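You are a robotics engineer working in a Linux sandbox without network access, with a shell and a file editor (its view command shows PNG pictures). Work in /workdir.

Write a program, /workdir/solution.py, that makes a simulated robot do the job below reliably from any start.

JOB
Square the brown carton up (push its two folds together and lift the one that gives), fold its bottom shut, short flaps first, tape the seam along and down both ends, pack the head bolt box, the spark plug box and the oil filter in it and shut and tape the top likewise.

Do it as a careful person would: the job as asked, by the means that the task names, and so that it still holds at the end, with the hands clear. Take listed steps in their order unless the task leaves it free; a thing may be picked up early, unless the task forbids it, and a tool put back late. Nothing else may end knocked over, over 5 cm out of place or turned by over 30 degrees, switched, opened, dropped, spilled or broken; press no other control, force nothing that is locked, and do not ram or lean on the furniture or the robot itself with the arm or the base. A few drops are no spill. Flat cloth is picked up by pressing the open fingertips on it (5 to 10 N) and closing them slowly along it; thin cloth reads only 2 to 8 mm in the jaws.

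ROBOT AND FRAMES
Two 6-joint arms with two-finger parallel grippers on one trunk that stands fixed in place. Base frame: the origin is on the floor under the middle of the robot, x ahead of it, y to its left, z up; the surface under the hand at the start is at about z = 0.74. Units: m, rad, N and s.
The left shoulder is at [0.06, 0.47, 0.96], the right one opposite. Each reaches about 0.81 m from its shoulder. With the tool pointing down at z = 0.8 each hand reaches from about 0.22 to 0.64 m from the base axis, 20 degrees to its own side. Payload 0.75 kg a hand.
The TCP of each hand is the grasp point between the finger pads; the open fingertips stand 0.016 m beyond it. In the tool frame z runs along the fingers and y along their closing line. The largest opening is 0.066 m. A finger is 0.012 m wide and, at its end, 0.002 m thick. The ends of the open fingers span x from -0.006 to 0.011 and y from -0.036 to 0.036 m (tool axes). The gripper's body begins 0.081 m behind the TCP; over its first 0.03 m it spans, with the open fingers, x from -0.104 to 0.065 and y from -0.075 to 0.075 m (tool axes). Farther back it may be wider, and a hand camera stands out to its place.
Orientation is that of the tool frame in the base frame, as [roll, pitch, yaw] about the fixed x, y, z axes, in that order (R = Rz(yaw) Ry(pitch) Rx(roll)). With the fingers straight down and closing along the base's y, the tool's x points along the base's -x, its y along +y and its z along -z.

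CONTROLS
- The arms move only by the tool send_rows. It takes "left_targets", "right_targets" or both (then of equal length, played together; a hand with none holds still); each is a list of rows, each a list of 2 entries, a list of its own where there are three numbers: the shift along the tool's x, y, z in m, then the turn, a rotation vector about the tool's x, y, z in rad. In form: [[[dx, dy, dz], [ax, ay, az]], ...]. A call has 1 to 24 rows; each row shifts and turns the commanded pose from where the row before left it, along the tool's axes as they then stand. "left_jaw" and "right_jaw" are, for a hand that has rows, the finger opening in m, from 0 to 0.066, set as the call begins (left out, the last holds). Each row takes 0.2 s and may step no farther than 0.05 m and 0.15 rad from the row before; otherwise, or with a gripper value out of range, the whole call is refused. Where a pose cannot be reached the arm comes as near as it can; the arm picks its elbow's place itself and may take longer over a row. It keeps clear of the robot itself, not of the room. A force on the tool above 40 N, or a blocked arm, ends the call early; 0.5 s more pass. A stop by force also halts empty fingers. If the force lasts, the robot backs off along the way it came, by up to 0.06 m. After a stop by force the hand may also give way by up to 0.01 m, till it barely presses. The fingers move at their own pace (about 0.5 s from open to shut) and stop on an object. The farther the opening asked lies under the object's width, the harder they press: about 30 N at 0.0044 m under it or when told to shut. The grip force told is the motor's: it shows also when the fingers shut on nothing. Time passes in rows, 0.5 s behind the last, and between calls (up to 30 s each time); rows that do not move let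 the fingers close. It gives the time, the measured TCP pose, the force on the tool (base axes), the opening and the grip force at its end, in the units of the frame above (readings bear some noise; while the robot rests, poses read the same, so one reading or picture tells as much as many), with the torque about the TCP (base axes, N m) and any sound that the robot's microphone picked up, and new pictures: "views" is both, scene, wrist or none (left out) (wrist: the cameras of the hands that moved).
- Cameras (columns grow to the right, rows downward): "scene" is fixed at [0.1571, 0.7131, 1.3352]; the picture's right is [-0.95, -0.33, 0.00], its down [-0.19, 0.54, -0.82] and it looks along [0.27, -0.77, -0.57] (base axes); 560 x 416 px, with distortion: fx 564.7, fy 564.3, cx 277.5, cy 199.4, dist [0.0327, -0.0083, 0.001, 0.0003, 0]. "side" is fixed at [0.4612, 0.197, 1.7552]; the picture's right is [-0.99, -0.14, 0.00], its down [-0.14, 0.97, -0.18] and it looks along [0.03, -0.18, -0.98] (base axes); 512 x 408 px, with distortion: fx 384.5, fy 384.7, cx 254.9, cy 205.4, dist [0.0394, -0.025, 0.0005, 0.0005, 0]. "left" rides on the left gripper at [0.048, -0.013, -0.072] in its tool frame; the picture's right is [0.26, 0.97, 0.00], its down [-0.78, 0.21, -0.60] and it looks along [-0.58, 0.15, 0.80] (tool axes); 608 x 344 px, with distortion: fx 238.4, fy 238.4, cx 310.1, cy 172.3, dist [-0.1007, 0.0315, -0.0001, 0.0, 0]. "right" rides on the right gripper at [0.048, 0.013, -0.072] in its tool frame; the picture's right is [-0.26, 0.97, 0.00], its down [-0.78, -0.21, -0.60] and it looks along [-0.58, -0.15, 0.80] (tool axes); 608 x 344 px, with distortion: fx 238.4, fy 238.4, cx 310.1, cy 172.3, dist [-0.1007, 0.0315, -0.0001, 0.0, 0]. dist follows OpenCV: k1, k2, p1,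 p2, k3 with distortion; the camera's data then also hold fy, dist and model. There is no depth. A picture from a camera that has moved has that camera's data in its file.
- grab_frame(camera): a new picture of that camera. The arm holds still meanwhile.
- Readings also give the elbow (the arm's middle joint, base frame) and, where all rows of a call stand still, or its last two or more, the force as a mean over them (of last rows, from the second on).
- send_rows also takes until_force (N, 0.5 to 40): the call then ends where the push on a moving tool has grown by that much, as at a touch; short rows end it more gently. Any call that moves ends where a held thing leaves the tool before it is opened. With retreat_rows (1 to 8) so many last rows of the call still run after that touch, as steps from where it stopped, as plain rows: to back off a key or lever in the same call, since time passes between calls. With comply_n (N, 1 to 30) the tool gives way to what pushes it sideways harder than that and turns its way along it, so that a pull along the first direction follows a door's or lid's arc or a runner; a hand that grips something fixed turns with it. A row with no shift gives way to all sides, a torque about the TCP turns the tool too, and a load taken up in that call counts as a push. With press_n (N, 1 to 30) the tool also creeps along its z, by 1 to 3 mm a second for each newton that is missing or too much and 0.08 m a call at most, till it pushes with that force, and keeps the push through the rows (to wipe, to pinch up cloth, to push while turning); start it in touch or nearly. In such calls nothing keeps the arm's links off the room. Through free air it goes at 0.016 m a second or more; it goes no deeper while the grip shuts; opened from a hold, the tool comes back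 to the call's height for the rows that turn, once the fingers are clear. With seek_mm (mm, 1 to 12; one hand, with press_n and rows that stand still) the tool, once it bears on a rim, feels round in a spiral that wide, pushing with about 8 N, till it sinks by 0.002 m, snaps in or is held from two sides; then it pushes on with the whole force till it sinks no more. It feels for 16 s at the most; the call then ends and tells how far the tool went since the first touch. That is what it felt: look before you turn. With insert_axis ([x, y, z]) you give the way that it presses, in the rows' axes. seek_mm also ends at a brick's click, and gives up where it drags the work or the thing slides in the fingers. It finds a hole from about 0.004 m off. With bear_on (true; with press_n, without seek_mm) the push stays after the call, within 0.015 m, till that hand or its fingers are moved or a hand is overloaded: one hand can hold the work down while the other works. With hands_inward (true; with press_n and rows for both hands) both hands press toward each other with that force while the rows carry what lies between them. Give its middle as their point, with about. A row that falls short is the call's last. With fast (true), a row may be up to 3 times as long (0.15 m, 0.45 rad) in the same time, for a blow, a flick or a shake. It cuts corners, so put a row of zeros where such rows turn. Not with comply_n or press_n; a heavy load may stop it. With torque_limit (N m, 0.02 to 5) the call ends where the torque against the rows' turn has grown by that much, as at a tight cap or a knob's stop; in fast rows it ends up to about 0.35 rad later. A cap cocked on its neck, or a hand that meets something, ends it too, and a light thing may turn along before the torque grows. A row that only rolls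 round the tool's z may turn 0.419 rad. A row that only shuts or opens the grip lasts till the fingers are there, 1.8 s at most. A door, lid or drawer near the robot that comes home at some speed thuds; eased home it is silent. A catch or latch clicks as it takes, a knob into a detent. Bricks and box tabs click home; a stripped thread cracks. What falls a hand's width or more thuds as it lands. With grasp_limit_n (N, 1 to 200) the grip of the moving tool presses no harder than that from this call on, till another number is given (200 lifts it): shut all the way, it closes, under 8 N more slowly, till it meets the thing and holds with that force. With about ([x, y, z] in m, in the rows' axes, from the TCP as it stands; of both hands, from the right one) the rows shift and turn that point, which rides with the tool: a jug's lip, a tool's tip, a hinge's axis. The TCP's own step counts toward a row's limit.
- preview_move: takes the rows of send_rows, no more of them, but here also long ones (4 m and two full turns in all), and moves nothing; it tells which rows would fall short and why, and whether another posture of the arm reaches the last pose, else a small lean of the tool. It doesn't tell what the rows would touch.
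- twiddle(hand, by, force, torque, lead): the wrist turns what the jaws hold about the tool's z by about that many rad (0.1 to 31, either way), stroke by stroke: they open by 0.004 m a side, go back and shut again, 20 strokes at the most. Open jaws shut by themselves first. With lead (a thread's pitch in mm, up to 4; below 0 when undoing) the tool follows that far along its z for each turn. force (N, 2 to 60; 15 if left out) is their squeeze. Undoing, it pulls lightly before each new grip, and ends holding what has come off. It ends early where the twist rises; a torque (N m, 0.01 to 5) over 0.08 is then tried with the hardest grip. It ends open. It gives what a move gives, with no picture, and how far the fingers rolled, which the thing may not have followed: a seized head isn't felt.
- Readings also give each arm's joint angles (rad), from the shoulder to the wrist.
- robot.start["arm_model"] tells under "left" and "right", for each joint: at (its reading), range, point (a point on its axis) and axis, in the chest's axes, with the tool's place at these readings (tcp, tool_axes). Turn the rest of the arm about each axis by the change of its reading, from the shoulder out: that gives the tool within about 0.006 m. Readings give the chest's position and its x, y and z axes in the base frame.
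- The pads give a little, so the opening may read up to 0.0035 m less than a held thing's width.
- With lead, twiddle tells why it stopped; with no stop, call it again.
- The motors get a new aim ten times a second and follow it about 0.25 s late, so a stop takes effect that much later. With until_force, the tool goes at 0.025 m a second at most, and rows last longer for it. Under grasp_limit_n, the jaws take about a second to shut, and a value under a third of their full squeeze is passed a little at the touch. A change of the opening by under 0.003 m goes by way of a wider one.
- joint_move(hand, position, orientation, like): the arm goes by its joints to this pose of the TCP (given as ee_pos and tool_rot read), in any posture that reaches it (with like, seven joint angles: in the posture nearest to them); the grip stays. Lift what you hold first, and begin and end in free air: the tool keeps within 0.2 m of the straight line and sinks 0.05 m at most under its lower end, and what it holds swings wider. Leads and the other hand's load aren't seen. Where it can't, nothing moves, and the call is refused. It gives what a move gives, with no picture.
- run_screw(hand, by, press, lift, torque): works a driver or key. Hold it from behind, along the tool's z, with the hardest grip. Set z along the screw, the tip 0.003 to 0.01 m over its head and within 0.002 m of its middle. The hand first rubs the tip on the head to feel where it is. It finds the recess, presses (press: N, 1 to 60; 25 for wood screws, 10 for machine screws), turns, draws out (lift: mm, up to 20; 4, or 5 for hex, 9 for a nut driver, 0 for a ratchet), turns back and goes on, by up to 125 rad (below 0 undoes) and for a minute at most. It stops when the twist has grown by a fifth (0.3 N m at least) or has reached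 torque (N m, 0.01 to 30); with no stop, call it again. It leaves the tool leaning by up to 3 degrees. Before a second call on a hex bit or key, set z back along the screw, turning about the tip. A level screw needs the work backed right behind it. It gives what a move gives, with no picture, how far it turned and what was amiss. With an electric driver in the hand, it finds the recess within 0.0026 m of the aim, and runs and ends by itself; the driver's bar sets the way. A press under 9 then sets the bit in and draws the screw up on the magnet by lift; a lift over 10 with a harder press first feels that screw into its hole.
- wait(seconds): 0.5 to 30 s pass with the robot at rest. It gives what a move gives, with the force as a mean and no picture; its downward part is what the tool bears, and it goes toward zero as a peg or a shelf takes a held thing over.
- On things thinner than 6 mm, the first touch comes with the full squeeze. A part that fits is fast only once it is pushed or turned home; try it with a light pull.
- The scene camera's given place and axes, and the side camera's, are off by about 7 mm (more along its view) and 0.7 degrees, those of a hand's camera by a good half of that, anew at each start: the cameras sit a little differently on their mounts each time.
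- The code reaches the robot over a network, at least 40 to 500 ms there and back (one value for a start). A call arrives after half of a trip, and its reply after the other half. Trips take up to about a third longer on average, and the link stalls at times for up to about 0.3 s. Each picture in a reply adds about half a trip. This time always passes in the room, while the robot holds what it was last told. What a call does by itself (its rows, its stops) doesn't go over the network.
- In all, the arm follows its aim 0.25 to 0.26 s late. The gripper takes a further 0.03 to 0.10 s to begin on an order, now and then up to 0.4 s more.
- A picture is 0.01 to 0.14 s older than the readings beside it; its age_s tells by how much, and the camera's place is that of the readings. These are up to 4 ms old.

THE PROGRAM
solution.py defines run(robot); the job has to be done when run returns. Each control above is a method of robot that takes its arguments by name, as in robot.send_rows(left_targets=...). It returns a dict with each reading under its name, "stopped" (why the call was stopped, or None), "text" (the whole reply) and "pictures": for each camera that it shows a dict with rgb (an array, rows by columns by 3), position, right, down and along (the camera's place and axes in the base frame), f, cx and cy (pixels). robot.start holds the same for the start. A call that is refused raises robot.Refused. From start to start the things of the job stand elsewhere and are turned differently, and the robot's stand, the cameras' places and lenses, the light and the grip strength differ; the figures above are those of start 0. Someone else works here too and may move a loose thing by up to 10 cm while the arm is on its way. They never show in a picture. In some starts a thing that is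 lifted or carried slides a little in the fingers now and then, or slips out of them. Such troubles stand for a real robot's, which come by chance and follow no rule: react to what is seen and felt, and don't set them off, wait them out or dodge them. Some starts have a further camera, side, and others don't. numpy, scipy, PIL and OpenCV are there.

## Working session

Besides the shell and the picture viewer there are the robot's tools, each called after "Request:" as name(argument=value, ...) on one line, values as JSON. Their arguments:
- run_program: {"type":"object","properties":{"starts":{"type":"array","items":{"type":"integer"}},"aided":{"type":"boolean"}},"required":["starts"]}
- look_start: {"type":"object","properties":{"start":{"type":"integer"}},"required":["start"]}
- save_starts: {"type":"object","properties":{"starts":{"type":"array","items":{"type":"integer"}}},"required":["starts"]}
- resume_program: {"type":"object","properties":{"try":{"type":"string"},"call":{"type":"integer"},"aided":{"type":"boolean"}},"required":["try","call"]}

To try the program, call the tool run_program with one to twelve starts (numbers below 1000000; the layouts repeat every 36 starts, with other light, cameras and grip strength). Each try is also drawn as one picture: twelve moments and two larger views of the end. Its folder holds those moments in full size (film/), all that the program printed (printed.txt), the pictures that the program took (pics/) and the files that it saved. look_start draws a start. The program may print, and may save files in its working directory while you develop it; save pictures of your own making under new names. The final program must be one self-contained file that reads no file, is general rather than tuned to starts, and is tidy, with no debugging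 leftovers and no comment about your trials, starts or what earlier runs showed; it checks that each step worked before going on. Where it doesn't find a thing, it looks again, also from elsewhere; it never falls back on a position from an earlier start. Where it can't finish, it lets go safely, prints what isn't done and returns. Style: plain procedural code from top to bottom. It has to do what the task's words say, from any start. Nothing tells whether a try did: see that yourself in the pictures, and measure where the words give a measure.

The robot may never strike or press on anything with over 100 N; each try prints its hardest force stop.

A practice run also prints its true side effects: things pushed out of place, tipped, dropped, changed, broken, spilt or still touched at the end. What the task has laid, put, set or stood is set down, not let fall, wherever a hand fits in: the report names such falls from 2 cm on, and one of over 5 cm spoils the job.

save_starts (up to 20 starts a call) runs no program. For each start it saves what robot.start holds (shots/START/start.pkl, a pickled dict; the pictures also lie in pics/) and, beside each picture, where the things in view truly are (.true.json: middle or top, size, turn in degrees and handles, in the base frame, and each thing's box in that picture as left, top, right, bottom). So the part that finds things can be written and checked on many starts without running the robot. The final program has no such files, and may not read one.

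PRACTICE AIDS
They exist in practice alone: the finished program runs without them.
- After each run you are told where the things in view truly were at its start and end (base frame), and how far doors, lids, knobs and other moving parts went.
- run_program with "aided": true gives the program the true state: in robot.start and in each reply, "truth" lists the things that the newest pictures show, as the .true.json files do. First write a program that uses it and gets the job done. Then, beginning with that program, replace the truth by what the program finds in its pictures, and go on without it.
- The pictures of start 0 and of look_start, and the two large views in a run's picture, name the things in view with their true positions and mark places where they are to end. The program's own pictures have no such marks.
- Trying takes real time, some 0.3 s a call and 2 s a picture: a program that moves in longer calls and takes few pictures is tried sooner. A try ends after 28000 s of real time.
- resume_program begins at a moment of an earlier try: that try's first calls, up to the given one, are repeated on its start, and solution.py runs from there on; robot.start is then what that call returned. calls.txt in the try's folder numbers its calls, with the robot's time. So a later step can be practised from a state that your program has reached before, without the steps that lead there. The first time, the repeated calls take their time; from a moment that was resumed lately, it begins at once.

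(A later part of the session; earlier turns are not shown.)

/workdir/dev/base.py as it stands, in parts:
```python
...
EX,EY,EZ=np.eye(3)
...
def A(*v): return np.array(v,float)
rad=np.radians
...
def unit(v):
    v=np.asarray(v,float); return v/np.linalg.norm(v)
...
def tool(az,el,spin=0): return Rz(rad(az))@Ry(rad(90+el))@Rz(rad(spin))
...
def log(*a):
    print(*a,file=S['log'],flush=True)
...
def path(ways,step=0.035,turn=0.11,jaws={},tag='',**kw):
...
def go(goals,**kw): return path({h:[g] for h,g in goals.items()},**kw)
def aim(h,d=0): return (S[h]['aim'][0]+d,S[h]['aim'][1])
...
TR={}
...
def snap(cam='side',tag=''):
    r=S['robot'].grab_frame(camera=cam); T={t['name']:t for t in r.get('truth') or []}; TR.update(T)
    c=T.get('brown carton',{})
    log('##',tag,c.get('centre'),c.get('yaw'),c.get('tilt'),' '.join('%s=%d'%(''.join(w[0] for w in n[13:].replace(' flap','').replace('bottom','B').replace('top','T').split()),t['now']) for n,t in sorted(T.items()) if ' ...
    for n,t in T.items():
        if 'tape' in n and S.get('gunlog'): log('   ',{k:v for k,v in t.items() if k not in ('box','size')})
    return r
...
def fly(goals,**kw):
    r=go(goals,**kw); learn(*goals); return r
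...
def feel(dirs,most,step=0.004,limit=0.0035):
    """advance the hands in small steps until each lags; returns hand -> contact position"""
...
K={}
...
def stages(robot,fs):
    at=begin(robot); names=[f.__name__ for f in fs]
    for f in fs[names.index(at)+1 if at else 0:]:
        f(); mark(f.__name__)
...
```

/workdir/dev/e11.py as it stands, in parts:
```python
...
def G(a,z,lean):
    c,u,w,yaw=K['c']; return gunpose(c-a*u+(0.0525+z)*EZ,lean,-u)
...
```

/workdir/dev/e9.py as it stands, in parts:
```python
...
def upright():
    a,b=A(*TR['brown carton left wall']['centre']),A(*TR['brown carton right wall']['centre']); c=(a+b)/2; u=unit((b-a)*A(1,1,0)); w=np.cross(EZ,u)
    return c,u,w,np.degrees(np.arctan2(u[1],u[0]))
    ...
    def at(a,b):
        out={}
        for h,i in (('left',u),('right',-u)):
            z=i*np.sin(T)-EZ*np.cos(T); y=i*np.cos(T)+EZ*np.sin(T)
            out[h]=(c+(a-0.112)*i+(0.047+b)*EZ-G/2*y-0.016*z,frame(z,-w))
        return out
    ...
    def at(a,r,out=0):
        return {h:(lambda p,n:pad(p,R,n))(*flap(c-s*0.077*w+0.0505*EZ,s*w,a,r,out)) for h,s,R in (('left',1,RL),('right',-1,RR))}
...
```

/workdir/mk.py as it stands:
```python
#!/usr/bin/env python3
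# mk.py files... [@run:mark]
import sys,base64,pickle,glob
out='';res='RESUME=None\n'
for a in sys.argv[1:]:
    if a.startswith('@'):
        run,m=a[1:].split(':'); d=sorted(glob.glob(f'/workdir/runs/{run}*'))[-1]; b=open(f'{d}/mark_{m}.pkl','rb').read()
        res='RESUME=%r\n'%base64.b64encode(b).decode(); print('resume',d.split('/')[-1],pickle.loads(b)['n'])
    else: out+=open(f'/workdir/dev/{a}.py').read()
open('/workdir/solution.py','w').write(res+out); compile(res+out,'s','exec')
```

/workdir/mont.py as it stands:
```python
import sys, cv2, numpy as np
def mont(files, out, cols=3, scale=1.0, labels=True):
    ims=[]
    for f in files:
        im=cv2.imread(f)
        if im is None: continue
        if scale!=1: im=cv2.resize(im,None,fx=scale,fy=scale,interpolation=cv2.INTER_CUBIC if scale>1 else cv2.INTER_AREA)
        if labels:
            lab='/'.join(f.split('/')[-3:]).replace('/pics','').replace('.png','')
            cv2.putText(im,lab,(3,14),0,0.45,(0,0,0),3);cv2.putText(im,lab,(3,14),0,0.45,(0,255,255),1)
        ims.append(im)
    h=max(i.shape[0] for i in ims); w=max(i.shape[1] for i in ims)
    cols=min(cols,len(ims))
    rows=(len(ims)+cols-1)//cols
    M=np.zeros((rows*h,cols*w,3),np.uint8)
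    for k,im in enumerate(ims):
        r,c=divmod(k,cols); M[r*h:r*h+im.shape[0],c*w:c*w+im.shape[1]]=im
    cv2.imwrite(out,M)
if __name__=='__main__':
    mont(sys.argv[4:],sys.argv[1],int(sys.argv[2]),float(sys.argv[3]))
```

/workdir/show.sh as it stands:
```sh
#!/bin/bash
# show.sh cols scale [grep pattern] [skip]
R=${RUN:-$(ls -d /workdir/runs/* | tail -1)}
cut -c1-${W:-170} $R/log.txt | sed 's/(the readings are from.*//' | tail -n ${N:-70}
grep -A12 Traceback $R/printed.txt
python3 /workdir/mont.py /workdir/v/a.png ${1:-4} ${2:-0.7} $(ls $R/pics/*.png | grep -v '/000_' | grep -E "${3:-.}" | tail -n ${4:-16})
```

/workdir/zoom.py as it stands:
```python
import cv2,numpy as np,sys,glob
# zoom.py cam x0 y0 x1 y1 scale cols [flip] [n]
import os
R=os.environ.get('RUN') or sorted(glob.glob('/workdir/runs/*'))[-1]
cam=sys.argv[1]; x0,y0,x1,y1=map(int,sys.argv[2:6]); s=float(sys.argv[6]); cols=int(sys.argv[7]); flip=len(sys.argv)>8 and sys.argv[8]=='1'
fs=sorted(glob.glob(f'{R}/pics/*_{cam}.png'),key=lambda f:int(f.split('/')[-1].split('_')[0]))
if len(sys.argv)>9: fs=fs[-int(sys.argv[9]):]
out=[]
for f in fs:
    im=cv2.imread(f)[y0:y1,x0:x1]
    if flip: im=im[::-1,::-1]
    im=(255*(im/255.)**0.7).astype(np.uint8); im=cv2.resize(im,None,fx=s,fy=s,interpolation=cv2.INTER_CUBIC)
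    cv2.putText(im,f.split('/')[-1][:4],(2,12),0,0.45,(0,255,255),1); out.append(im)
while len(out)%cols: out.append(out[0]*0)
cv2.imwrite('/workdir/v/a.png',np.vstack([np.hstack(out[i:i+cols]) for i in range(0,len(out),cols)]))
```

View /workdir/v/a.png

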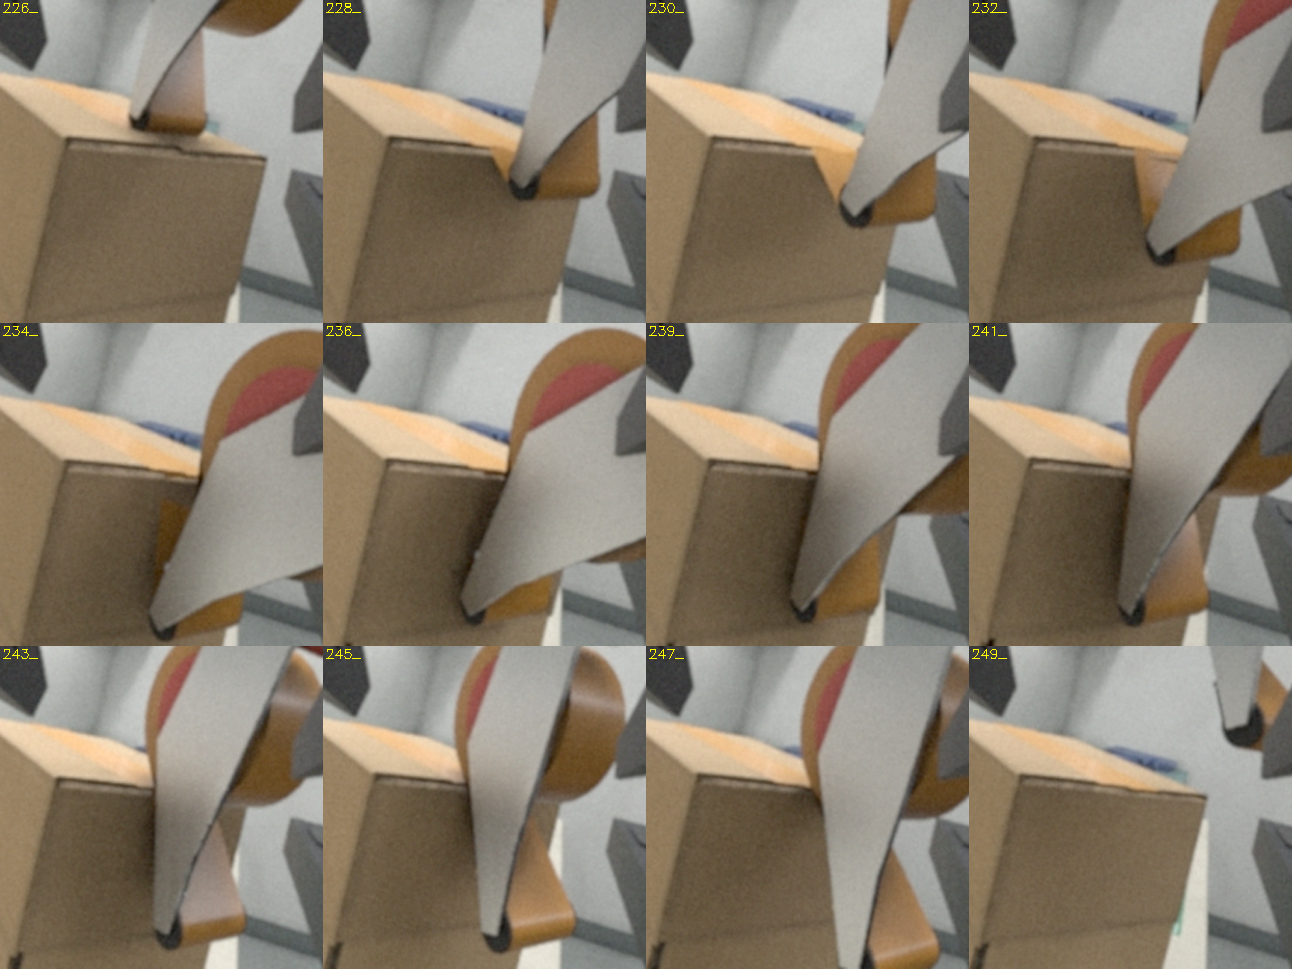

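```bash
cd /workdir
cut -c1-150 runs/044*/log.txt | tail -32; ls runs | head -30 | tr '\n' ' '; cat dev/e4.py dev/e5.py
```

```text
 r t 209.0 at [ 0.539 -0.274  1.159] err [ -2   1 -10] rot [-0.1  1.4  0.5] F [-12  -4 -11] gap 0.0216
##  [0.352, -0.21, 0.866] -42.0 90 bB=90 bw=92 fB=90 fT=0 lB=96 lT=0 lw=87 rB=90 rw=87
   gun [0.56, -0.288, 1.054] -66.0 89 in tool: c [ 60. -18.  88.] h [ 2. -2. 14.] []
inhand 37.63474538132123
 r t 210.5 at [ 0.519 -0.26   1.117] err [ 2  3 -1] rot [-0.1  0.2 -0.2] F [14  5  2] gap 0.0216
 r t 211.3 at [ 0.517 -0.265  1.12 ] err [-1 -2  2] rot [-0.  -0.3  0.1] F [14  5  1] gap 0.0216
## near [0.352, -0.21, 0.866] -42.0 90 bB=90 bT=0 bw=92 fB=90 fT=0 lB=96 lT=0 lw=87 rB=90 rw=87
   gun [0.54, -0.279, 1.014] -40.0 90 in tool: c [ 62. -17.  88.] h [ 4. -1. 14.] []
MARK near 130
 r t 213.8 at [ 0.499 -0.251  1.12 ] err [ 1 -6  2] rot [-1.1 -1.1  0.7] F [15  2  1] gap 0.0216
## touch [0.352, -0.21, 0.866] -42.0 90 bB=90 bT=0 bw=92 fB=90 fT=0 lB=96 lT=0 lw=87 rB=90 rw=87
   gun [0.524, -0.268, 1.015] -43.0 90 in tool: c [ 63. -18.  88.] h [ 5. -2. 13.] []
 r t 216.9 at [ 0.496 -0.252  1.168] err [-2 -7  4] rot [-0.7 -1.4  0.8] F [-10  -6 -12] gap 0.0216
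## up [0.352, -0.21, 0.866] -42.0 90 bB=90 bT=0 bw=92 fB=90 fT=0 lB=96 lT=0 lw=87 rB=90
   gun [0.522, -0.268, 1.064] -38.0 90 in tool: c [ 62. -19.  87.] h [ 4. -1. 13.] []
 r t 221.6 at [ 0.436 -0.197  1.18 ] err [-3 -4  7] rot [ 0.3 -0.6  0.2] F [10  6  5] gap 0.0216
## over [0.352, -0.21, 0.866] -42.0 90 bB=90 bT=0 bw=92 fB=90 fT=0 lB=96 lT=0 lw=87 rB=90 rw=87
   gun [0.47, -0.221, 1.079] -39.0 91 in tool: c [ 63. -19.  88.] h [ 5. -3. 14.] []
MARK started 139
TEXT ['heard: rip']
 l t 224.5 at [0.35  0.006 1.033] err [-2  0 -8] rot [ 1.2  0.3 -0.4] F [ 7 -9  0] gap 0.0659
## left gone [0.352, -0.21, 0.866] -42.0 90 bB=89 bw=92 fB=89 fT=0 lB=96 lT=0 lw=87 rB=90
   gun [0.469, -0.221, 1.08] -39.0 91 in tool: c [ 63. -20.  87.] h [ 5. -3. 14.] []
TEXT ['heard: rip, rip, rip']
 r t 229.4 at [ 0.332 -0.101  1.164] err [ 1 -7  9] rot [ 0.7 -0.3  0.6] F [ -2 -10  -6] gap 0.0216
## mid [0.352, -0.21, 0.866] -42.0 90 bB=89 bw=92 fB=89 fT=0 lB=96 lT=0 lw=87 rB=90
   gun [0.389, -0.146, 1.08] -40.0 91 in tool: c [ 64. -21.  88.] h [ 7. -5. 14.] []
TEXT ['heard: rip, rip, rip']
 r t 234.2 at [ 0.233 -0.008  1.137] err [ 4 -4  8] rot [-0.1  0.3  0.4] F [  1 -14  -5] gap 0.0216
## end [0.352, -0.21, 0.866] -42.0 90 bB=89 bw=92 fB=89 fT=0 lB=96 lT=0 lw=87 rB=89
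   gun [0.303, -0.066, 1.071] -42.0 90 in tool: c [ 65. -23.  89.] h [ 8. -6. 15.] []
MARK laid 148
003_start3 004_start0 005_start24 006_start5 006_start9 007_start0 007_start24 008_start24 009_start24 010_start24 011_start24 012_start24 013_start24 014_start24 015_start24 016_start24 017_start24 018_start24 019_start24 020_start24 021_start24 022_start24 023_start24 024_start24 025_start24 026_start24 027_start24 028_start24 029_start24 030_start24 def off24():
    OFF['right']=A(-16.8,12.5,-15.9,30.7,38.3,37.5)/1000; OFF['left']=A(-12.4,-10.6,8.8,10.6,8.9,82.9)/1000
    for h in OFF: reset(h)
def gun(cam='scene',tag=''):
    r=snap(cam,tag); g=TR['red tape gun']; p,R=pose('right'); c=A(*g['centre']); h=A(*g['handles'][0])
    log('   gun',g['centre'],g['yaw'],g['tilt'],g['foot_top_z'],'in tool: c',np.round(R.T@(c-p)*1000),'h',np.round(R.T@(h-p)*1000),'lw',TR['brown carton left wall']['centre'],[n for n in TR if 'carton' not in n and n not in S['names']])
    return r
def gripped():
    off24(); S['names']=list(truth())
    g=truth()['red tape gun']; Gr=Rz(rad(g['yaw'])); Gp=A(*g['centre'])
    R=tool(g['yaw'],90); p=Gp+Gr@A(-0.10,-0.017,0.010)
    fly({'right':(p+0.12*EZ,R)})
    fly({'right':(p+0.05*EZ,R)})
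    fly({'right':(p,R)},step=0.015)
    go({'right':aim('right')},jaws={'right':0}); S['r']=S['robot'].wait(seconds=1); gun('right')
    path({'right':[(p+Gr@A(0.12*(1-np.cos(a)),0,0.26*np.sin(a)),R) for a in rad(np.arange(10,91,10))]},step=0.025); gun('right')
    fly({'right':(aim('right')[0]+A(-0.05,0.05,0.03),tool(0,105))}); gun('right')
    fly({'right':(aim('right')[0],tool(0,90))}); gun('right')
def inhand():
    g=TR['red tape gun']; p,R=pose('right'); h=R.T@(A(*g['handles'][0])-p); c=R.T@(A(*g['centre'])-p)
    d=np.arctan2(-(c-h)[0],(c-h)[2]); X=Ry(-d)@np.column_stack([EZ,EY,-EX]); K['X']=X; K['roller']=h+X@A(0.2355,-0.033,0); log('inhand',np.degrees(d))
def gunpose(c,lean,t=-EY):
    l=rad(lean); x=-EZ*np.cos(l)-t*np.sin(l); y=-t*np.cos(l)+EZ*np.sin(l); R=np.column_stack([x,y,np.cross(x,y)])@K['X'].T
    return c-R@K['roller'],R
def above(): pass
def look(h,cam,target,up):
    """tool pose that puts the hand camera at cam with target a little above the picture's middle"""
    s=1 if h=='right' else -1
    C=np.column_stack([unit(A(-0.26*s,0.97,0)),unit(A(-0.78,-0.21*s,-0.60)),unit(A(-0.58,-0.15*s,0.80))]); C=Rot.from_matrix(C).as_matrix()
    z=unit(target-cam); x=unit(np.cross(-np.asarray(up,float),z)); R=np.column_stack([x,np.cross(z,x),z])@Rx(-0.33)@C.T
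    return cam-R@A(0.048,0.013*s,-0.072),R
def laid():
    S['names']=list(TR); inhand(); t=-EX
    fly({'right':gunpose(A(0.48,-0.2,0.80),15,t),'left':(A(0.36,0.17,0.88),tool(-75,55))}); gun('left'); inhand()
    for y,x0,x1,z in ((-0.2,0.53,0.33,0.748),(-0.02,0.50,0.33,0.745),(-0.03,0.35,0.48,0.745),(-0.36,0.50,0.40,0.738)):
        fly({'right':gunpose(A(x0,y,0.79),15,t)})
        go({'right':gunpose(A(x0,y,z),15,t)},step=0.005); gun('left')
        go({'right':gunpose(A(x1,y,z),15,t)},step=0.01); gun('left')
        go({'right':aim('right',0.05*EZ)},step=0.01); gun('side')
def run(robot): stages(robot,[gripped,above,laid])
def off24():
    OFF['right']=A(-16.8,12.5,-15.9,30.7,38.3,37.5)/1000; OFF['left']=A(-12.4,-10.6,8.8,10.6,8.9,82.9)/1000
    for h in OFF: reset(h)
def carton():
    o,yaw=K['o'],K['yaw']; u=Rz(rad(yaw))[:,0]; v=Rz(rad(yaw))[:,1]
    return u,v,(lambda a,b,z: o+a*u+b*v+z*EZ)
def finger(p,R,s): return (np.array(p)-0.016*R[:,2]-s*0.033*R[:,1],R)
def tipof(ps,s): return ps[0]+0.016*ps[1][:,2]+s*0.033*ps[1][:,1]
def placed():
    off24()
    T=truth(); c=T['brown carton']; yaw=K['yaw']=c['yaw']; K['o']=A(*c['centre'][:2],TABLE); u,v,P=carton()
    RL=tool(yaw+15,45); RR=tool(yaw+180,70,90)
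    fly({'left':tip(P(-0.13,0,0.12),RL),'right':finger(P(0.272,0,0.14),RR,-1)},jaws={'left':0,'right':0.066})
    fly({'left':tip(P(-0.13,0,0.05),RL),'right':finger(P(0.272,0,0.05),RR,-1)})
    fly({'left':tip(P(-0.13,0,0.02),RL),'right':finger(P(0.272,0,0.015),RR,-1)},step=0.015)
    hit=feel({'left':-EZ,'right':-EZ},0.03)
    go({h:aim(h,(hit[h][2]+0.002-aim(h)[0][2])*EZ) for h in hit}); log('tips',tipof(pose('right'),-1),tipof(pose('left'),0))
    go({'left':aim('left',0.017*u),'right':aim('right',-0.008*u)},step=0.004)
    feel({'right':-u},0.03,limit=0.005); snap('right'); log('tips',tipof(pose('right'),-1),tipof(pose('left'),0))
def opened():
    u,v,P=carton()
    go({'right':aim('right',0.018*EZ-0.002*u),'left':aim('left')},step=0.005)
    for k in range(9):
        go({'right':aim('right',-0.004*u),'left':aim('left')},step=0.004); snap('right')
        if TR['brown carton back wall']['now']<175: break
def overbent():
    u,v,P=carton(); p=tipof(aim('right'),-1); R=tool(K['yaw']+180,78,90)
    p[2]=TABLE+0.15-0.004-0.066*np.cos(rad(78))
    go({'right':finger(p,R,-1)},step=0.005,turn=0.04); snap('side','pressed'); snap('right')
    go({'left':aim('left',-0.03*u)},step=0.02)
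    go({'left':aim('left',-0.12*u-0.04*v+0.15*EZ)})
    q=tipof(aim('right'),1); last=90
    arc=lambda a: finger(q+0.15*(u*np.cos(rad(a))+EZ*(np.sin(rad(a))-1)),tool(K['yaw']+180,min(88,78+(a-90)/3),90),1)
    for a in (110,130,145):
        path({'right':[arc(b) for b in np.arange(last+5,a+1,5)]},step=0.015); snap('side',a); last=a
    path({'right':[arc(b) for b in np.arange(140,104,-5)]},step=0.015); snap('side',105)
    go({'right':aim('right',0.03*u+0.04*EZ)},step=0.01); snap('scene','released')
    S['robot'].wait(seconds=5); snap('side','5s')
def run(robot): stages(robot,[placed,opened])
```

```bash
cd /workdir; cat > dev/e14.py <<'E'
def see(tag,cam='side'): 
    snap(cam,tag); g=TR['red tape gun']; gc=A(*g['centre']); h=A(*g['handles'][0]); c,u,w,yaw=upright()
    d=unit(gc-h); y=unit(u-d*(u@d)); a=np.arctan2(0.017,0.094); gx=d*np.cos(a)-y*np.sin(a); gy=d*np.sin(a)+y*np.cos(a); ro=gc+0.1415*gx-0.05*gy
    log('     roller a,w,z',np.round(A(-(ro-c)@u,(ro-c)@w,(ro-c)[2]-0.0525)*1000),'lean',round(np.degrees(np.arctan2(gx@u,-gx[2]))),g['yaw'],g['tilt'])
def probe():
    r=0.0125; feel({'left':-EZ},0.012,step=0.004,limit=0.03); lean=-32
    go({'right':G(-0.114-r-0.005,-0.06,lean)},step=0.01)
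    for k,d in enumerate((0.02,0.035,0.05,0.065,0.08)):
        r2=go({'right':G(-0.114-r+d,-0.06+0.006*k,lean)},step=0.005); see(d)
        if 'rip' in r2['text'].split('heard')[-1] and 'heard' in r2['text']: break
    go({'right':G(-0.114-r+d,-0.015,lean)},step=0.005); see('up')
    go({'right':G(-0.114-r-0.05,-0.015,lean)},step=0.01); see('away')
    go({'right':G(-0.114-r-0.03,0.12,0)},step=0.02); see('away')
def run(robot): stages(robot,[near,probe])
E
python3 mk.py base e9 e11 e14 @044:near
```

```text
resume 044_start24 130
```

Request:
resume_program(try="044_start24", call=130, aided=true)

```text
start 24: the program crashed; ended at 228 s after 16 calls; force stops 0; side effects: parts carton back bottom is still touched; parts carton front bottom is still touched; tape gun is still touched; picture: runs/048_start24/film.png
truly, at the start (base frame, m): brown carton middle [0.418, -0.036, 0.742], turned -90.0 degrees; head bolt box middle [0.532, 0.33, 0.763], turned -78.0 degrees; brown carton inside top [0.373, -0.036, 0.818], turned -90.0 degrees; spark plug box middle [0.454, 0.313, 0.761], turned -78.0 degrees; oil filter middle [0.376, 0.297, 0.775], turned -78.0 degrees; order board middle [0.449, 0.312, 0.749], turned -78.0 degrees; brown carton left bottom flap middle [0.333, -0.001, 0.748], turned to 0.0 degrees (shut 90.0, open 0.0); brown carton front bottom flap middle [0.329, -0.036, 0.742], turned to 0.0 degrees (shut 90.0, open 0.0); brown carton left wall middle [0.418, -0.001, 0.748], turned to 2.0 degrees (shut 90.0, open 0.0); brown carton back bottom flap middle [0.329, -0.186, 0.751], turned to 0.0 degrees (shut 90.0, open 0.0); brown carton back wall middle [0.418, -0.186, 0.751], turned to 178.0 degrees (shut 90.0, open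 0.0); brown carton left top flap middle [0.503, -0.001, 0.748], turned to 0.0 degrees (shut 90.0, open 0.0); brown carton front top flap middle [0.507, -0.036, 0.742], turned to 0.0 degrees (shut 90.0, open 0.0); brown carton back top flap middle [0.507, -0.186, 0.751], turned to 0.0 degrees (shut 90.0, open 0.0); red tape gun middle [0.448, -0.42, 0.769], turned 0.0 degrees
truly, at the end (base frame, m): brown carton middle [0.335, -0.194, 0.866], turned -41.0 degrees; head bolt box middle [0.532, 0.33, 0.763], turned -78.0 degrees; brown carton inside top [0.385, -0.136, 0.911], turned -41.0 degrees; spark plug box middle [0.454, 0.313, 0.761], turned -78.0 degrees; oil filter middle [0.376, 0.297, 0.775], turned -78.0 degrees; brown carton front bottom flap middle [0.36, -0.165, 0.917], turned to 90.3 degrees (shut 90.0, open 0.0); brown carton back bottom flap middle [0.415, -0.111, 0.917], turned to 90.3 degrees (shut 90.0, open 0.0); brown carton left bottom flap middle [0.331, -0.091, 0.909], turned to 96.3 degrees (shut 90.0, open 0.0); brown carton right bottom flap middle [0.445, -0.185, 0.913], turned to 90.0 degrees (shut 90.0, open 0.0); brown carton back wall middle [0.44, -0.082, 0.866], turned to 92.6 degrees (shut 90.0, open 0.0); brown carton left wall middle [0.303, -0.065, 0.866], turned to 87.4 degrees (shut 90.0, open 0.0); red tape gun middle [0.548, -0.294, 0.994], turned 136.0 degrees; brown carton right wall middle [0.473, -0.211, 0.866], turned to 87.4 degrees (shut 90.0, open 0.0); brown carton front top flap middle [0.335, -0.194, 0.778], turned to 0.3 degrees (shut 90.0, open 0.0); brown carton back top flap middle [0.44, -0.082, 0.778], turned to 0.8 degrees (shut 90.0, open 0.0); brown carton left top flap middle [0.303, -0.065, 0.781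], turned to -0.0 degrees (shut 90.0, open 0.0)
truly, parts that move: brown carton left bottom flap turns from 90 (shut) to 0 (open) degrees: 0 at the start, 0 to 96.4 on the way, 96.3 at the end; brown carton front bottom flap turns from 90 (shut) to 0 (open) degrees: 0 at the start, 0 to 90.3 on the way, 90.3 at the end; brown carton left wall turns from 90 (shut) to 0 (open) degrees: 2 at the start, 2 to 87.4 on the way, 87.4 at the end; brown carton back bottom flap turns from 90 (shut) to 0 (open) degrees: 0 at the start, 0 to 90.3 on the way, 90.3 at the end; brown carton back wall turns from 90 (shut) to 0 (open) degrees: 178 at the start, 92.6 to 178 on the way, 92.6 at the end; brown carton left top flap turns from 90 (shut) to 0 (open) degrees: 0 at the start, 0 to 0 on the way, -0 at the end; brown carton front top flap turns from 90 (shut) to 0 (open) degrees: 0 at the start, 0 to 0.4 on the way, 0.3 at the end; brown carton back top flap turns from 90 (shut) to 0 (open) degrees: 0 at the start, 0 to 0.8 on the way, 0.8 at the end
Traceback (most recent call last):
  File "solution.py", line 325, in run
    def run(robot): stages(robot,[near,probe])
                    ~~~~~~^^^^^^^^^^^^^^^^^^^^
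  File "solution.py", line 165, in stages
    f(); mark(f.__name__)
    ~^^
  File "solution.py", line 323, in probe
    go({'right':G(-0.114-r-0.05,-0.015,lean)},step=0.01); see('away')
    ~~^^^^^^^^^^^^^^^^^^^^^^^^^^^^^^^^^^^^^^^^^^^^^^^^^^
  File "solution.py", line 106, in go
    def go(goals,**kw): return path({h:[g] for h,g in goals.items()},**kw)
                               ~~~~^^^^^^^^^^^^^^^^^^^^^^^^^^^^^^^^^^^^^^^
  File "solution.py", line 82, in path
    if q is None: log('UNREACHABLE',h,np.round(P[h][i][0],3)); raise RuntimeError('reach')
                                                               ^^^^^^^^^^^^^^^^^^^^^^^^^^^
RuntimeError: reach
```

```bash
cd /workdir; W=120 ./show.sh 4 0.6 side 8
```

```text
feel l t 212.7 at [ 0.381 -0.126  0.939] err [-1 -4 15] rot [-0.9 -0.7 -0.1] F [ 2 -1 15] gap 0.0659
feel l t 213.5 at [ 0.381 -0.127  0.939] err [-1 -4 19] rot [-1.3 -0.8 -0.1] F [ 2 -3 16] gap 0.0659
feel l t 214.3 at [ 0.381 -0.127  0.939] err [-1 -5 23] rot [-1.7 -0.9 -0. ] F [ 3 -3 17] gap 0.0659
 r t 218.0 at [ 0.618 -0.358  1.053] err [ 0 -5  1] rot [-0.5 -1.3  0.6] F [-21   1 -10] gap 0.0216
 r t 219.7 at [ 0.602 -0.348  1.054] err [  3 -11   1] rot [-0.7 -2.4  0.2] F [24 -4  0] gap 0.0219
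## 0.02 [0.352, -0.21, 0.866] -42.0 90 bB=90 bT=0 bw=92 fB=90 fT=0 lB=96 lT=0 lw=87 rB=90 rw=87
     roller a,w,z [-128.   -9.  -65.] lean -29 139.0 90
 r t 221.3 at [ 0.591 -0.339  1.06 ] err [  4 -12   1] rot [-1.1 -2.7  0.3] F [22 -4  0] gap 0.0224
## 0.035 [0.352, -0.21, 0.866] -42.0 90 bB=90 bT=0 bw=92 fB=90 fT=0 lB=96 lT=0 lw=87 rB=90 rw=87
     roller a,w,z [-127.   -9.  -69.] lean -25 138.0 90
 r t 223.0 at [ 0.583 -0.335  1.065] err [  7 -19   0] rot [-1.9 -3.9  0.3] F [24 -6 -1] gap 0.023
## 0.05 [0.352, -0.21, 0.866] -42.0 90 bB=90 bT=0 bw=92 fB=90 fT=0 lB=96 lT=0 lw=87 rB=90 rw=87
     roller a,w,z [-127.   -8.  -70.] lean -22 136.0 90
 r t 224.7 at [ 0.573 -0.325  1.071] err [  7 -19   0] rot [-2.  -4.4  0.9] F [23 -6 -1] gap 0.023
## 0.065 [0.345, -0.203, 0.866] -42.0 90 bB=90 bT=0 bw=92 fB=90 fT=0 lB=96 lT=0 lw=87 rB=90
     roller a,w,z [-126.   -8.  -65.] lean -21 136.0 90
 r t 226.3 at [ 0.561 -0.314  1.076] err [  7 -18  -1] rot [-2.2 -4.6  0.9] F [23 -5 -1] gap 0.0232
## 0.08 [0.335, -0.194, 0.866] -41.0 90 bB=90 bT=0 bw=92 fB=90 fT=0 lB=96 lT=0 lw=87 rB=90 rw=87
     roller a,w,z [-125.  -12.  -60.] lean -21 136.0 90
TEXT ['heard: rip']
 r t 228.2 at [ 0.561 -0.313  1.098] err [  7 -17   0] rot [-2.1 -5.   1.2] F [ -9  -6 -11] gap 0.0232
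## up [0.335, -0.194, 0.866] -41.0 90 bB=90 bT=0 bw=92 fB=90 fT=0 lB=96 lT=0 lw=87 rB=90 rw=87
     roller a,w,z [-125.  -11.  -38.] lean -21 136.0 91
UNREACHABLE right [ 0.621 -0.356  1.097]
Traceback (most recent call last):
  File "solution.py", line 325, in run
    def run(robot): stages(robot,[near,probe])
                    ~~~~~~^^^^^^^^^^^^^^^^^^^^
  File "solution.py", line 165, in stages
    f(); mark(f.__name__)
    ~^^
  File "solution.py", line 323, in probe
    go({'right':G(-0.114-r-0.05,-0.015,lean)},step=0.01); see('away')
```

```bash
cd /workdir
cat > dev/e14.py <<'E'
def see(tag,cam='side'): 
    snap(cam,tag); g=TR['red tape gun']; gc=A(*g['centre']); h=A(*g['handles'][0]); c,u,w,yaw=upright()
    d=unit(gc-h); y=unit(u-d*(u@d)); a=np.arctan2(0.017,0.094); gx=d*np.cos(a)-y*np.sin(a); gy=d*np.sin(a)+y*np.cos(a); ro=gc+0.1415*gx-0.05*gy
    log('     roller a,w,z',np.round(A(-(ro-c)@u,(ro-c)@w,(ro-c)[2]-0.0525)*1000),'lean',round(np.degrees(np.arctan2(gx@u,-gx[2]))),g['yaw'],g['tilt'])
def Gf(a,z,lean,Fa=0,Fz=0):
    c,u,w,yaw=K['c']; l=rad(lean); dr=0.2355*A(-np.cos(l),np.sin(l))-0.033*A(np.sin(l),np.cos(l))
    p=G(a,z,lean)[0]; R=G(a,z,lean+11.5*(dr@A(Fa,Fz)))[1]
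    return p-0.004*Fa*u+0.0022*Fz*EZ+0.008*w,R
def ripped(r): return 'heard' in r['text'] and 'rip' in r['text'].split('heard')[-1].split('\n')[0]
r0=0.0125
def probe():
    go({'left':aim('left',-0.03*EZ)},step=0.005); lean=-21
    for N in (2.5,3.5,4.5,5.5,6.5):
        go({'right':Gf(-0.114-r0-0.003,-0.065,lean)},step=0.01)
        a=go({'right':Gf(-0.114-r0,-0.065,lean,N)},step=0.006); see(N)
        b=go({'right':Gf(-0.114-r0,-0.04,lean,N,1)},step=0.005); see(N)
        if ripped(a) or ripped(b): break
        go({'right':Gf(-0.114-r0-0.003,-0.04,lean)},step=0.01)
    K['N']=N+0.5
def over():
    N=K['N']
    go({'right':Gf(-0.114-r0,0,-21,N,1)},step=0.005); see('top')
    for t in (30,60,90):
        path({'right':[Gf(-0.114-r0*np.cos(a),r0*np.sin(a),-21+t/5,N*np.cos(a)+np.sin(a),np.cos(a)-N*np.sin(a)) for a in rad(A(t-15,t))]},step=0.005); see(t)
    go({'right':Gf(-0.06,r0,10,1,-N)},step=0.006); see('on')
def side():
    c,u,w,yaw=K['c']; N=K['N']
    R=tool(-85,35); at=lambda z:(c+0.066*w-0.0*u+(0.0525+z+0.005)*EZ-0.016*R[:,2],R)
    p,R0=aim('left'); path({'left':[(A(p[0],p[1],at(0.02)[0][2]),R0),at(0.02)]},step=0.012,jaws={'left':0.03}); 
    go({'left':at(-0.045)},step=0.008); see('side')
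    go({'right':Gf(0.0,r0,30,1,-N)},step=0.008); see('mid')
    go({'right':Gf(0.10,r0,50,1,-N)},step=0.008); see('end')
def down():
    N=K['N']
    for t in (0,30,60,90):
        path({'right':[Gf(0.114+r0*np.sin(a),r0*np.cos(a),52+t/12,np.cos(a)-N*np.sin(a),-N*np.cos(a)-np.sin(a)) for a in rad(A(max(0,t-15),t))]},step=0.005); see(t)
    go({'right':Gf(0.114+r0,-0.03,60,-N,-1)},step=0.005); see('down')
    go({'right':Gf(0.114+r0,-0.06,60,-N,-1)},step=0.005); see('down')
    go({'right':Gf(0.114+r0+0.02,-0.06,58)},step=0.008)
    go({'right':Gf(0.114+r0+0.05,0.08,35)},step=0.015); see('away')
    fly({'left':aim('left',0.09*EZ)},step=0.015)
    c,u,w,yaw=K['c']; e=c-0.114*u+0.03*EZ; R=tool(-85,30); fly({'left':(e-0.17*R[:,2]+0.02*w,R)},jaws={'left':0.066}); see('watch','left'); snap('scene')
def run(robot): stages(robot,[near,probe,over,side,down])
E
python3 mk.py base e9 e11 e14 @044:near
```

```text
resume 044_start24 130
```

Request:
resume_program(try="044_start24", call=130, aided=true)

```text
start 24: the program crashed; ended at 269 s after 42 calls; force stops 0; side effects: parts carton back bottom is still touched; tape gun is still touched; picture: runs/049_start24/film.png
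truly, at the start (base frame, m): brown carton middle [0.418, -0.036, 0.742], turned -90.0 degrees; head bolt box middle [0.532, 0.33, 0.763], turned -78.0 degrees; brown carton inside top [0.373, -0.036, 0.818], turned -90.0 degrees; spark plug box middle [0.454, 0.313, 0.761], turned -78.0 degrees; oil filter middle [0.376, 0.297, 0.775], turned -78.0 degrees; order board middle [0.449, 0.312, 0.749], turned -78.0 degrees; brown carton left bottom flap middle [0.333, -0.001, 0.748], turned to 0.0 degrees (shut 90.0, open 0.0); brown carton front bottom flap middle [0.329, -0.036, 0.742], turned to 0.0 degrees (shut 90.0, open 0.0); brown carton left wall middle [0.418, -0.001, 0.748], turned to 2.0 degrees (shut 90.0, open 0.0); brown carton back bottom flap middle [0.329, -0.186, 0.751], turned to 0.0 degrees (shut 90.0, open 0.0); brown carton back wall middle [0.418, -0.186, 0.751], turned to 178.0 degrees (shut 90.0, open 0.0); brown carton left top flap middle [0.503, -0.001, 0.748], turned to 0.0 degrees (shut 90.0, open 0.0); brown carton front top flap middle [0.507, -0.036, 0.742], turned to 0.0 degrees (shut 90.0, open 0.0); brown carton back top flap middle [0.507, -0.186, 0.751], turned to 0.0 degrees (shut 90.0, open 0.0); red tape gun middle [0.448, -0.42, 0.769], turned 0.0 degrees
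truly, at the end (base frame, m): brown carton middle [0.353, -0.209, 0.866], turned -43.0 degrees; head bolt box middle [0.532, 0.33, 0.763], turned -78.0 degrees; brown carton inside top [0.405, -0.153, 0.911], turned -43.0 degrees; spark plug box middle [0.454, 0.313, 0.761], turned -78.0 degrees; oil filter middle [0.376, 0.297, 0.775], turned -78.0 degrees; brown carton back bottom flap middle [0.436, -0.129, 0.917], turned to 90.4 degrees (shut 90.0, open 0.0); brown carton back wall middle [0.462, -0.101, 0.866], turned to 92.6 degrees (shut 90.0, open 0.0); brown carton left bottom flap middle [0.352, -0.106, 0.909], turned to 96.3 degrees (shut 90.0, open 0.0); brown carton right bottom flap middle [0.463, -0.204, 0.912], turned to 91.3 degrees (shut 90.0, open 0.0); brown carton front bottom flap middle [0.379, -0.181, 0.917], turned to 90.4 degrees (shut 90.0, open 0.0); red tape gun middle [0.248, -0.007, 1.018], turned -46.0 degrees; brown carton left wall middle [0.326, -0.079, 0.866], turned to 87.4 degrees (shut 90.0, open 0.0); brown carton right wall middle [0.49, -0.231, 0.866], turned to 87.4 degrees (shut 90.0, open 0.0); brown carton back top flap middle [0.462, -0.101, 0.778], turned to 1.5 degrees (shut 90.0, open 0.0); brown carton left top flap middle [0.326, -0.079, 0.781], turned to -0.0 degrees (shut 90.0, open 0.0); brown carton front top flap middle [0.353, -0.209, 0.778], turned to -0.3 degrees (shut 90.0, open 0.0)
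truly, parts that move: brown carton left bottom flap turns from 90 (shut) to 0 (open) degrees: 0 at the start, 0 to 96.4 on the way, 96.3 at the end; brown carton front bottom flap turns from 90 (shut) to 0 (open) degrees: 0 at the start, 0 to 90.5 on the way, 90.4 at the end; brown carton left wall turns from 90 (shut) to 0 (open) degrees: 2 at the start, 2 to 87.5 on the way, 87.4 at the end; brown carton back bottom flap turns from 90 (shut) to 0 (open) degrees: 0 at the start, 0 to 90.4 on the way, 90.4 at the end; brown carton back wall turns from 90 (shut) to 0 (open) degrees: 178 at the start, 92.5 to 178 on the way, 92.6 at the end; brown carton left top flap turns from 90 (shut) to 0 (open) degrees: 0 at the start, 0 to 0 on the way, -0 at the end; brown carton front top flap turns from 90 (shut) to 0 (open) degrees: 0 at the start, -0.3 to 0.4 on the way, -0.3 at the end; brown carton back top flap turns from 90 (shut) to 0 (open) degrees: 0 at the start, 0 to 1.6 on the way, 1.5 at the end
Traceback (most recent call last):
  File "solution.py", line 354, in run
    def run(robot): stages(robot,[near,probe,over,side,down])
                    ~~~~~~^^^^^^^^^^^^^^^^^^^^^^^^^^^^^^^^^^^
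  File "solution.py", line 165, in stages
    f(); mark(f.__name__)
    ~^^
  File "solution.py", line 351, in down
    go({'right':Gf(0.114+r0+0.05,0.08,35)},step=0.015); see('away')
    ~~^^^^^^^^^^^^^^^^^^^^^^^^^^^^^^^^^^^^^^^^^^^^^^^^
  File "solution.py", line 106, in go
    def go(goals,**kw): return path({h:[g] for h,g in goals.items()},**kw)
                               ~~~~^^^^^^^^^^^^^^^^^^^^^^^^^^^^^^^^^^^^^^^
  File "solution.py", line 82, in path
    if q is None: log('UNREACHABLE',h,np.round(P[h][i][0],3)); raise RuntimeError('reach')
                                                               ^^^^^^^^^^^^^^^^^^^^^^^^^^^
RuntimeError: reach
```

```bash
cd /workdir; N=200 W=110 ./show.sh 4 0.6 side 8 | sed 's/ bB=.*//'
```

```text
 l t 213.8 at [ 0.383 -0.13   0.939] err [ 1 -8 40] rot [-3.3 -1.4  0.4] F [ 2 -2 23] gap 0.0659
 r t 216.6 at [ 0.591 -0.324  1.075] err [-1 -5  1] rot [-0.6 -1.2  0.5] F [-17   0 -12] gap 0.0216
 r t 217.9 at [ 0.586 -0.322  1.075] err [  4 -12   1] rot [-1.5 -2.8  0.7] F [ 6 -2  0] gap 0.0221
## 2.5 [0.352, -0.21, 0.866] -42.0 90
     roller a,w,z [-128.   -0.  -64.] lean -21 139.0 89
 r t 219.9 at [ 0.585 -0.322  1.102] err [  3 -12   1] rot [-1.5 -2.7  1. ] F [-17  -2 -13] gap 0.0227
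## 2.5 [0.352, -0.21, 0.866] -42.0 90
     roller a,w,z [-127.    2.  -35.] lean -21 137.0 90
 r t 221.2 at [ 0.592 -0.323  1.1  ] err [ 0 -3  1] rot [-0.1 -0.9  0.6] F [22  1  3] gap 0.0221
 r t 222.4 at [ 0.592 -0.322  1.074] err [ 0 -3  0] rot [-0.5 -0.9  0.3] F [21  0  0] gap 0.0219
 r t 223.7 at [ 0.584 -0.324  1.075] err [  5 -16   1] rot [-1.9 -3.4  0.3] F [ 5 -2 -2] gap 0.0227
## 3.5 [0.352, -0.21, 0.866] -42.0 90
     roller a,w,z [-129.    2.  -64.] lean -20 134.0 91
TEXT ['heard: rip']
 r t 225.8 at [ 0.584 -0.326  1.1  ] err [  5 -18  -1] rot [-2.3 -4.2  0.9] F [-14  -4 -12] gap 0.0227
## 3.5 [0.352, -0.21, 0.866] -42.0 90
     roller a,w,z [-129.    2.  -37.] lean -21 134.0 91
MARK probe 142
TEXT ['heard: rip']
 r t 228.4 at [ 0.579 -0.312  1.143] err [ 1 -6  2] rot [-0.3 -1.3  0. ] F [-20  -1 -14] gap 0.0224
## top [0.352, -0.21, 0.866] -42.0 90
     roller a,w,z [-87.   5.  21.] lean -28 136.0 90
 r t 230.7 at [ 0.559 -0.293  1.155] err [ 0 -3  1] rot [-0.2 -0.9  0.4] F [21  2  6] gap 0.0221
## 30 [0.352, -0.21, 0.866] -42.0 90
     roller a,w,z [-87.   6.  16.] lean -21 135.0 90
 r t 232.9 at [ 0.54  -0.277  1.166] err [ 0 -4  3] rot [-0.  -0.9  0.4] F [19  4  6] gap 0.0216
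## 60 [0.352, -0.21, 0.866] -42.0 90
     roller a,w,z [-93.   9.  12.] lean -13 132.0 91
 r t 235.2 at [ 0.519 -0.258  1.177] err [-4 -2  9] rot [ 0.8 -0.8 -0. ] F [15  4  8] gap 0.0216
## 90 [0.352, -0.21, 0.866] -42.0 90
     roller a,w,z [-103.    9.   12.] lean -4 113.0 92
TEXT ['heard: rip, rip, rip']
 r t 240.0 at [ 0.437 -0.189  1.183] err [-3 -6 12] rot [ 0.8 -1.4  0.5] F [10  5 10] gap 0.0216
## on [0.352, -0.21, 0.866] -42.0 90
     roller a,w,z [-45.   9.  12.] lean 7 -22.0 92
MARK over 152
 l t 243.2 at [ 0.447 -0.092  0.941] err [ -3   1 -12] rot [ 1.3  0.5 -0.2] F [-12  12   2] gap 0.03
 l t 245.7 at [ 0.454 -0.1    0.939] err [ 4 -7 51] rot [-3.9 -1.7  1.1] F [ 1 -2 28] gap 0.03
## side [0.353, -0.209, 0.866] -43.0 90
     roller a,w,z [-42.   9.  12.] lean 7 -21.0 93
TEXT ['heard: rip, rip, rip']
 r t 250.3 at [ 0.336 -0.094  1.169] err [ 3 -8 17] rot [-0.  -1.8  1.7] F [ -1 -10  -2] gap 0.0219
## mid [0.353, -0.209, 0.866] -43.0 90
     roller a,w,z [ 9. 13. 12.] lean 27 -36.0 92
TEXT ['heard: rip, rip, rip']
 r t 255.8 at [0.212 0.023 1.119] err [ 8 -6 14] rot [-2.3 -1.3  1.9] F [  2 -14   0] gap 0.023
## end [0.353, -0.209, 0.866] -43.0 90
     roller a,w,z [95. 20. 13.] lean 49 -39.0 91
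MARK side 159
TEXT ['heard: rip']
 r t 257.9 at [0.197 0.037 1.113] err [ 8 -6 15] rot [-2.3 -1.   1.6] F [  3 -15   1] gap 0.023
## 0 [0.353, -0.209, 0.866] -43.0 90
     roller a,w,z [110.  18.  12.] lean 50 -40.0 91
 r t 259.6 at [0.188 0.043 1.097] err [ 2 -3  7] rot [-1.7 -0.2  1.3] F [ 0 -2  5] gap 0.023
## 30 [0.353, -0.209, 0.866] -43.0 90
     roller a,w,z [102.  17.  14.] lean 56 -40.0 90
 r t 261.3 at [0.185 0.047 1.081] err [ 3 -2  2] rot [-1.   1.2  0.3] F [1 0 2] gap 0.0224
## 60 [0.353, -0.209, 0.866] -43.0 90
     roller a,w,z [95. 13. 12.] lean 60 -41.0 90
 r t 262.9 at [0.181 0.05  1.068] err [ 2 -2 -1] rot [-0.2  1.5  0. ] F [1 3 1] gap 0.0219
## 90 [0.353, -0.209, 0.866] -43.0 90
     roller a,w,z [90. 12. 14.] lean 64 -41.0 90
TEXT ['heard: rip, rip']
 r t 265.2 at [0.181 0.05  1.043] err [ 3 -3  6] rot [-2.3  0.5  0.5] F [-1  4  7] gap 0.0227
## down [0.353, -0.209, 0.866] -43.0 90
     roller a,w,z [77. 25. 15.] lean 71 -40.0 91
 r t 267.3 at [0.183 0.053 1.023] err [ 5 -1 16] rot [-4.5 -1.3  1.8] F [-2  6 13] gap 0.024
## down [0.353, -0.209, 0.866] -43.0 90
     roller a,w,z [69. 62. 32.] lean 79 -40.0 87
TEXT ['heard: rip']
 r t 268.9 at [0.164 0.071 1.028] err [ 9 -3 13] rot [-4.1 -1.2  1.6] F [  5 -17   4] gap 0.0278
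UNREACHABLE right [0.185 0.047 1.19 ]
Traceback (most recent call last):
  File "solution.py", line 354, in run
    def run(robot): stages(robot,[near,probe,over,side,down])
                    ~~~~~~^^^^^^^^^^^^^^^^^^^^^^^^^^^^^^^^^^^
  File "solution.py", line 165, in stages
    f(); mark(f.__name__)
    ~^^
  File "solution.py", line 351, in down
    go({'right':Gf(0.114+r0+0.05,0.08,35)},step=0.015); see('away')
```

```bash
cd /workdir; python3 zoom.py side 190 90 350 250 2.2 4 0 12
```

```text
(no output)
```

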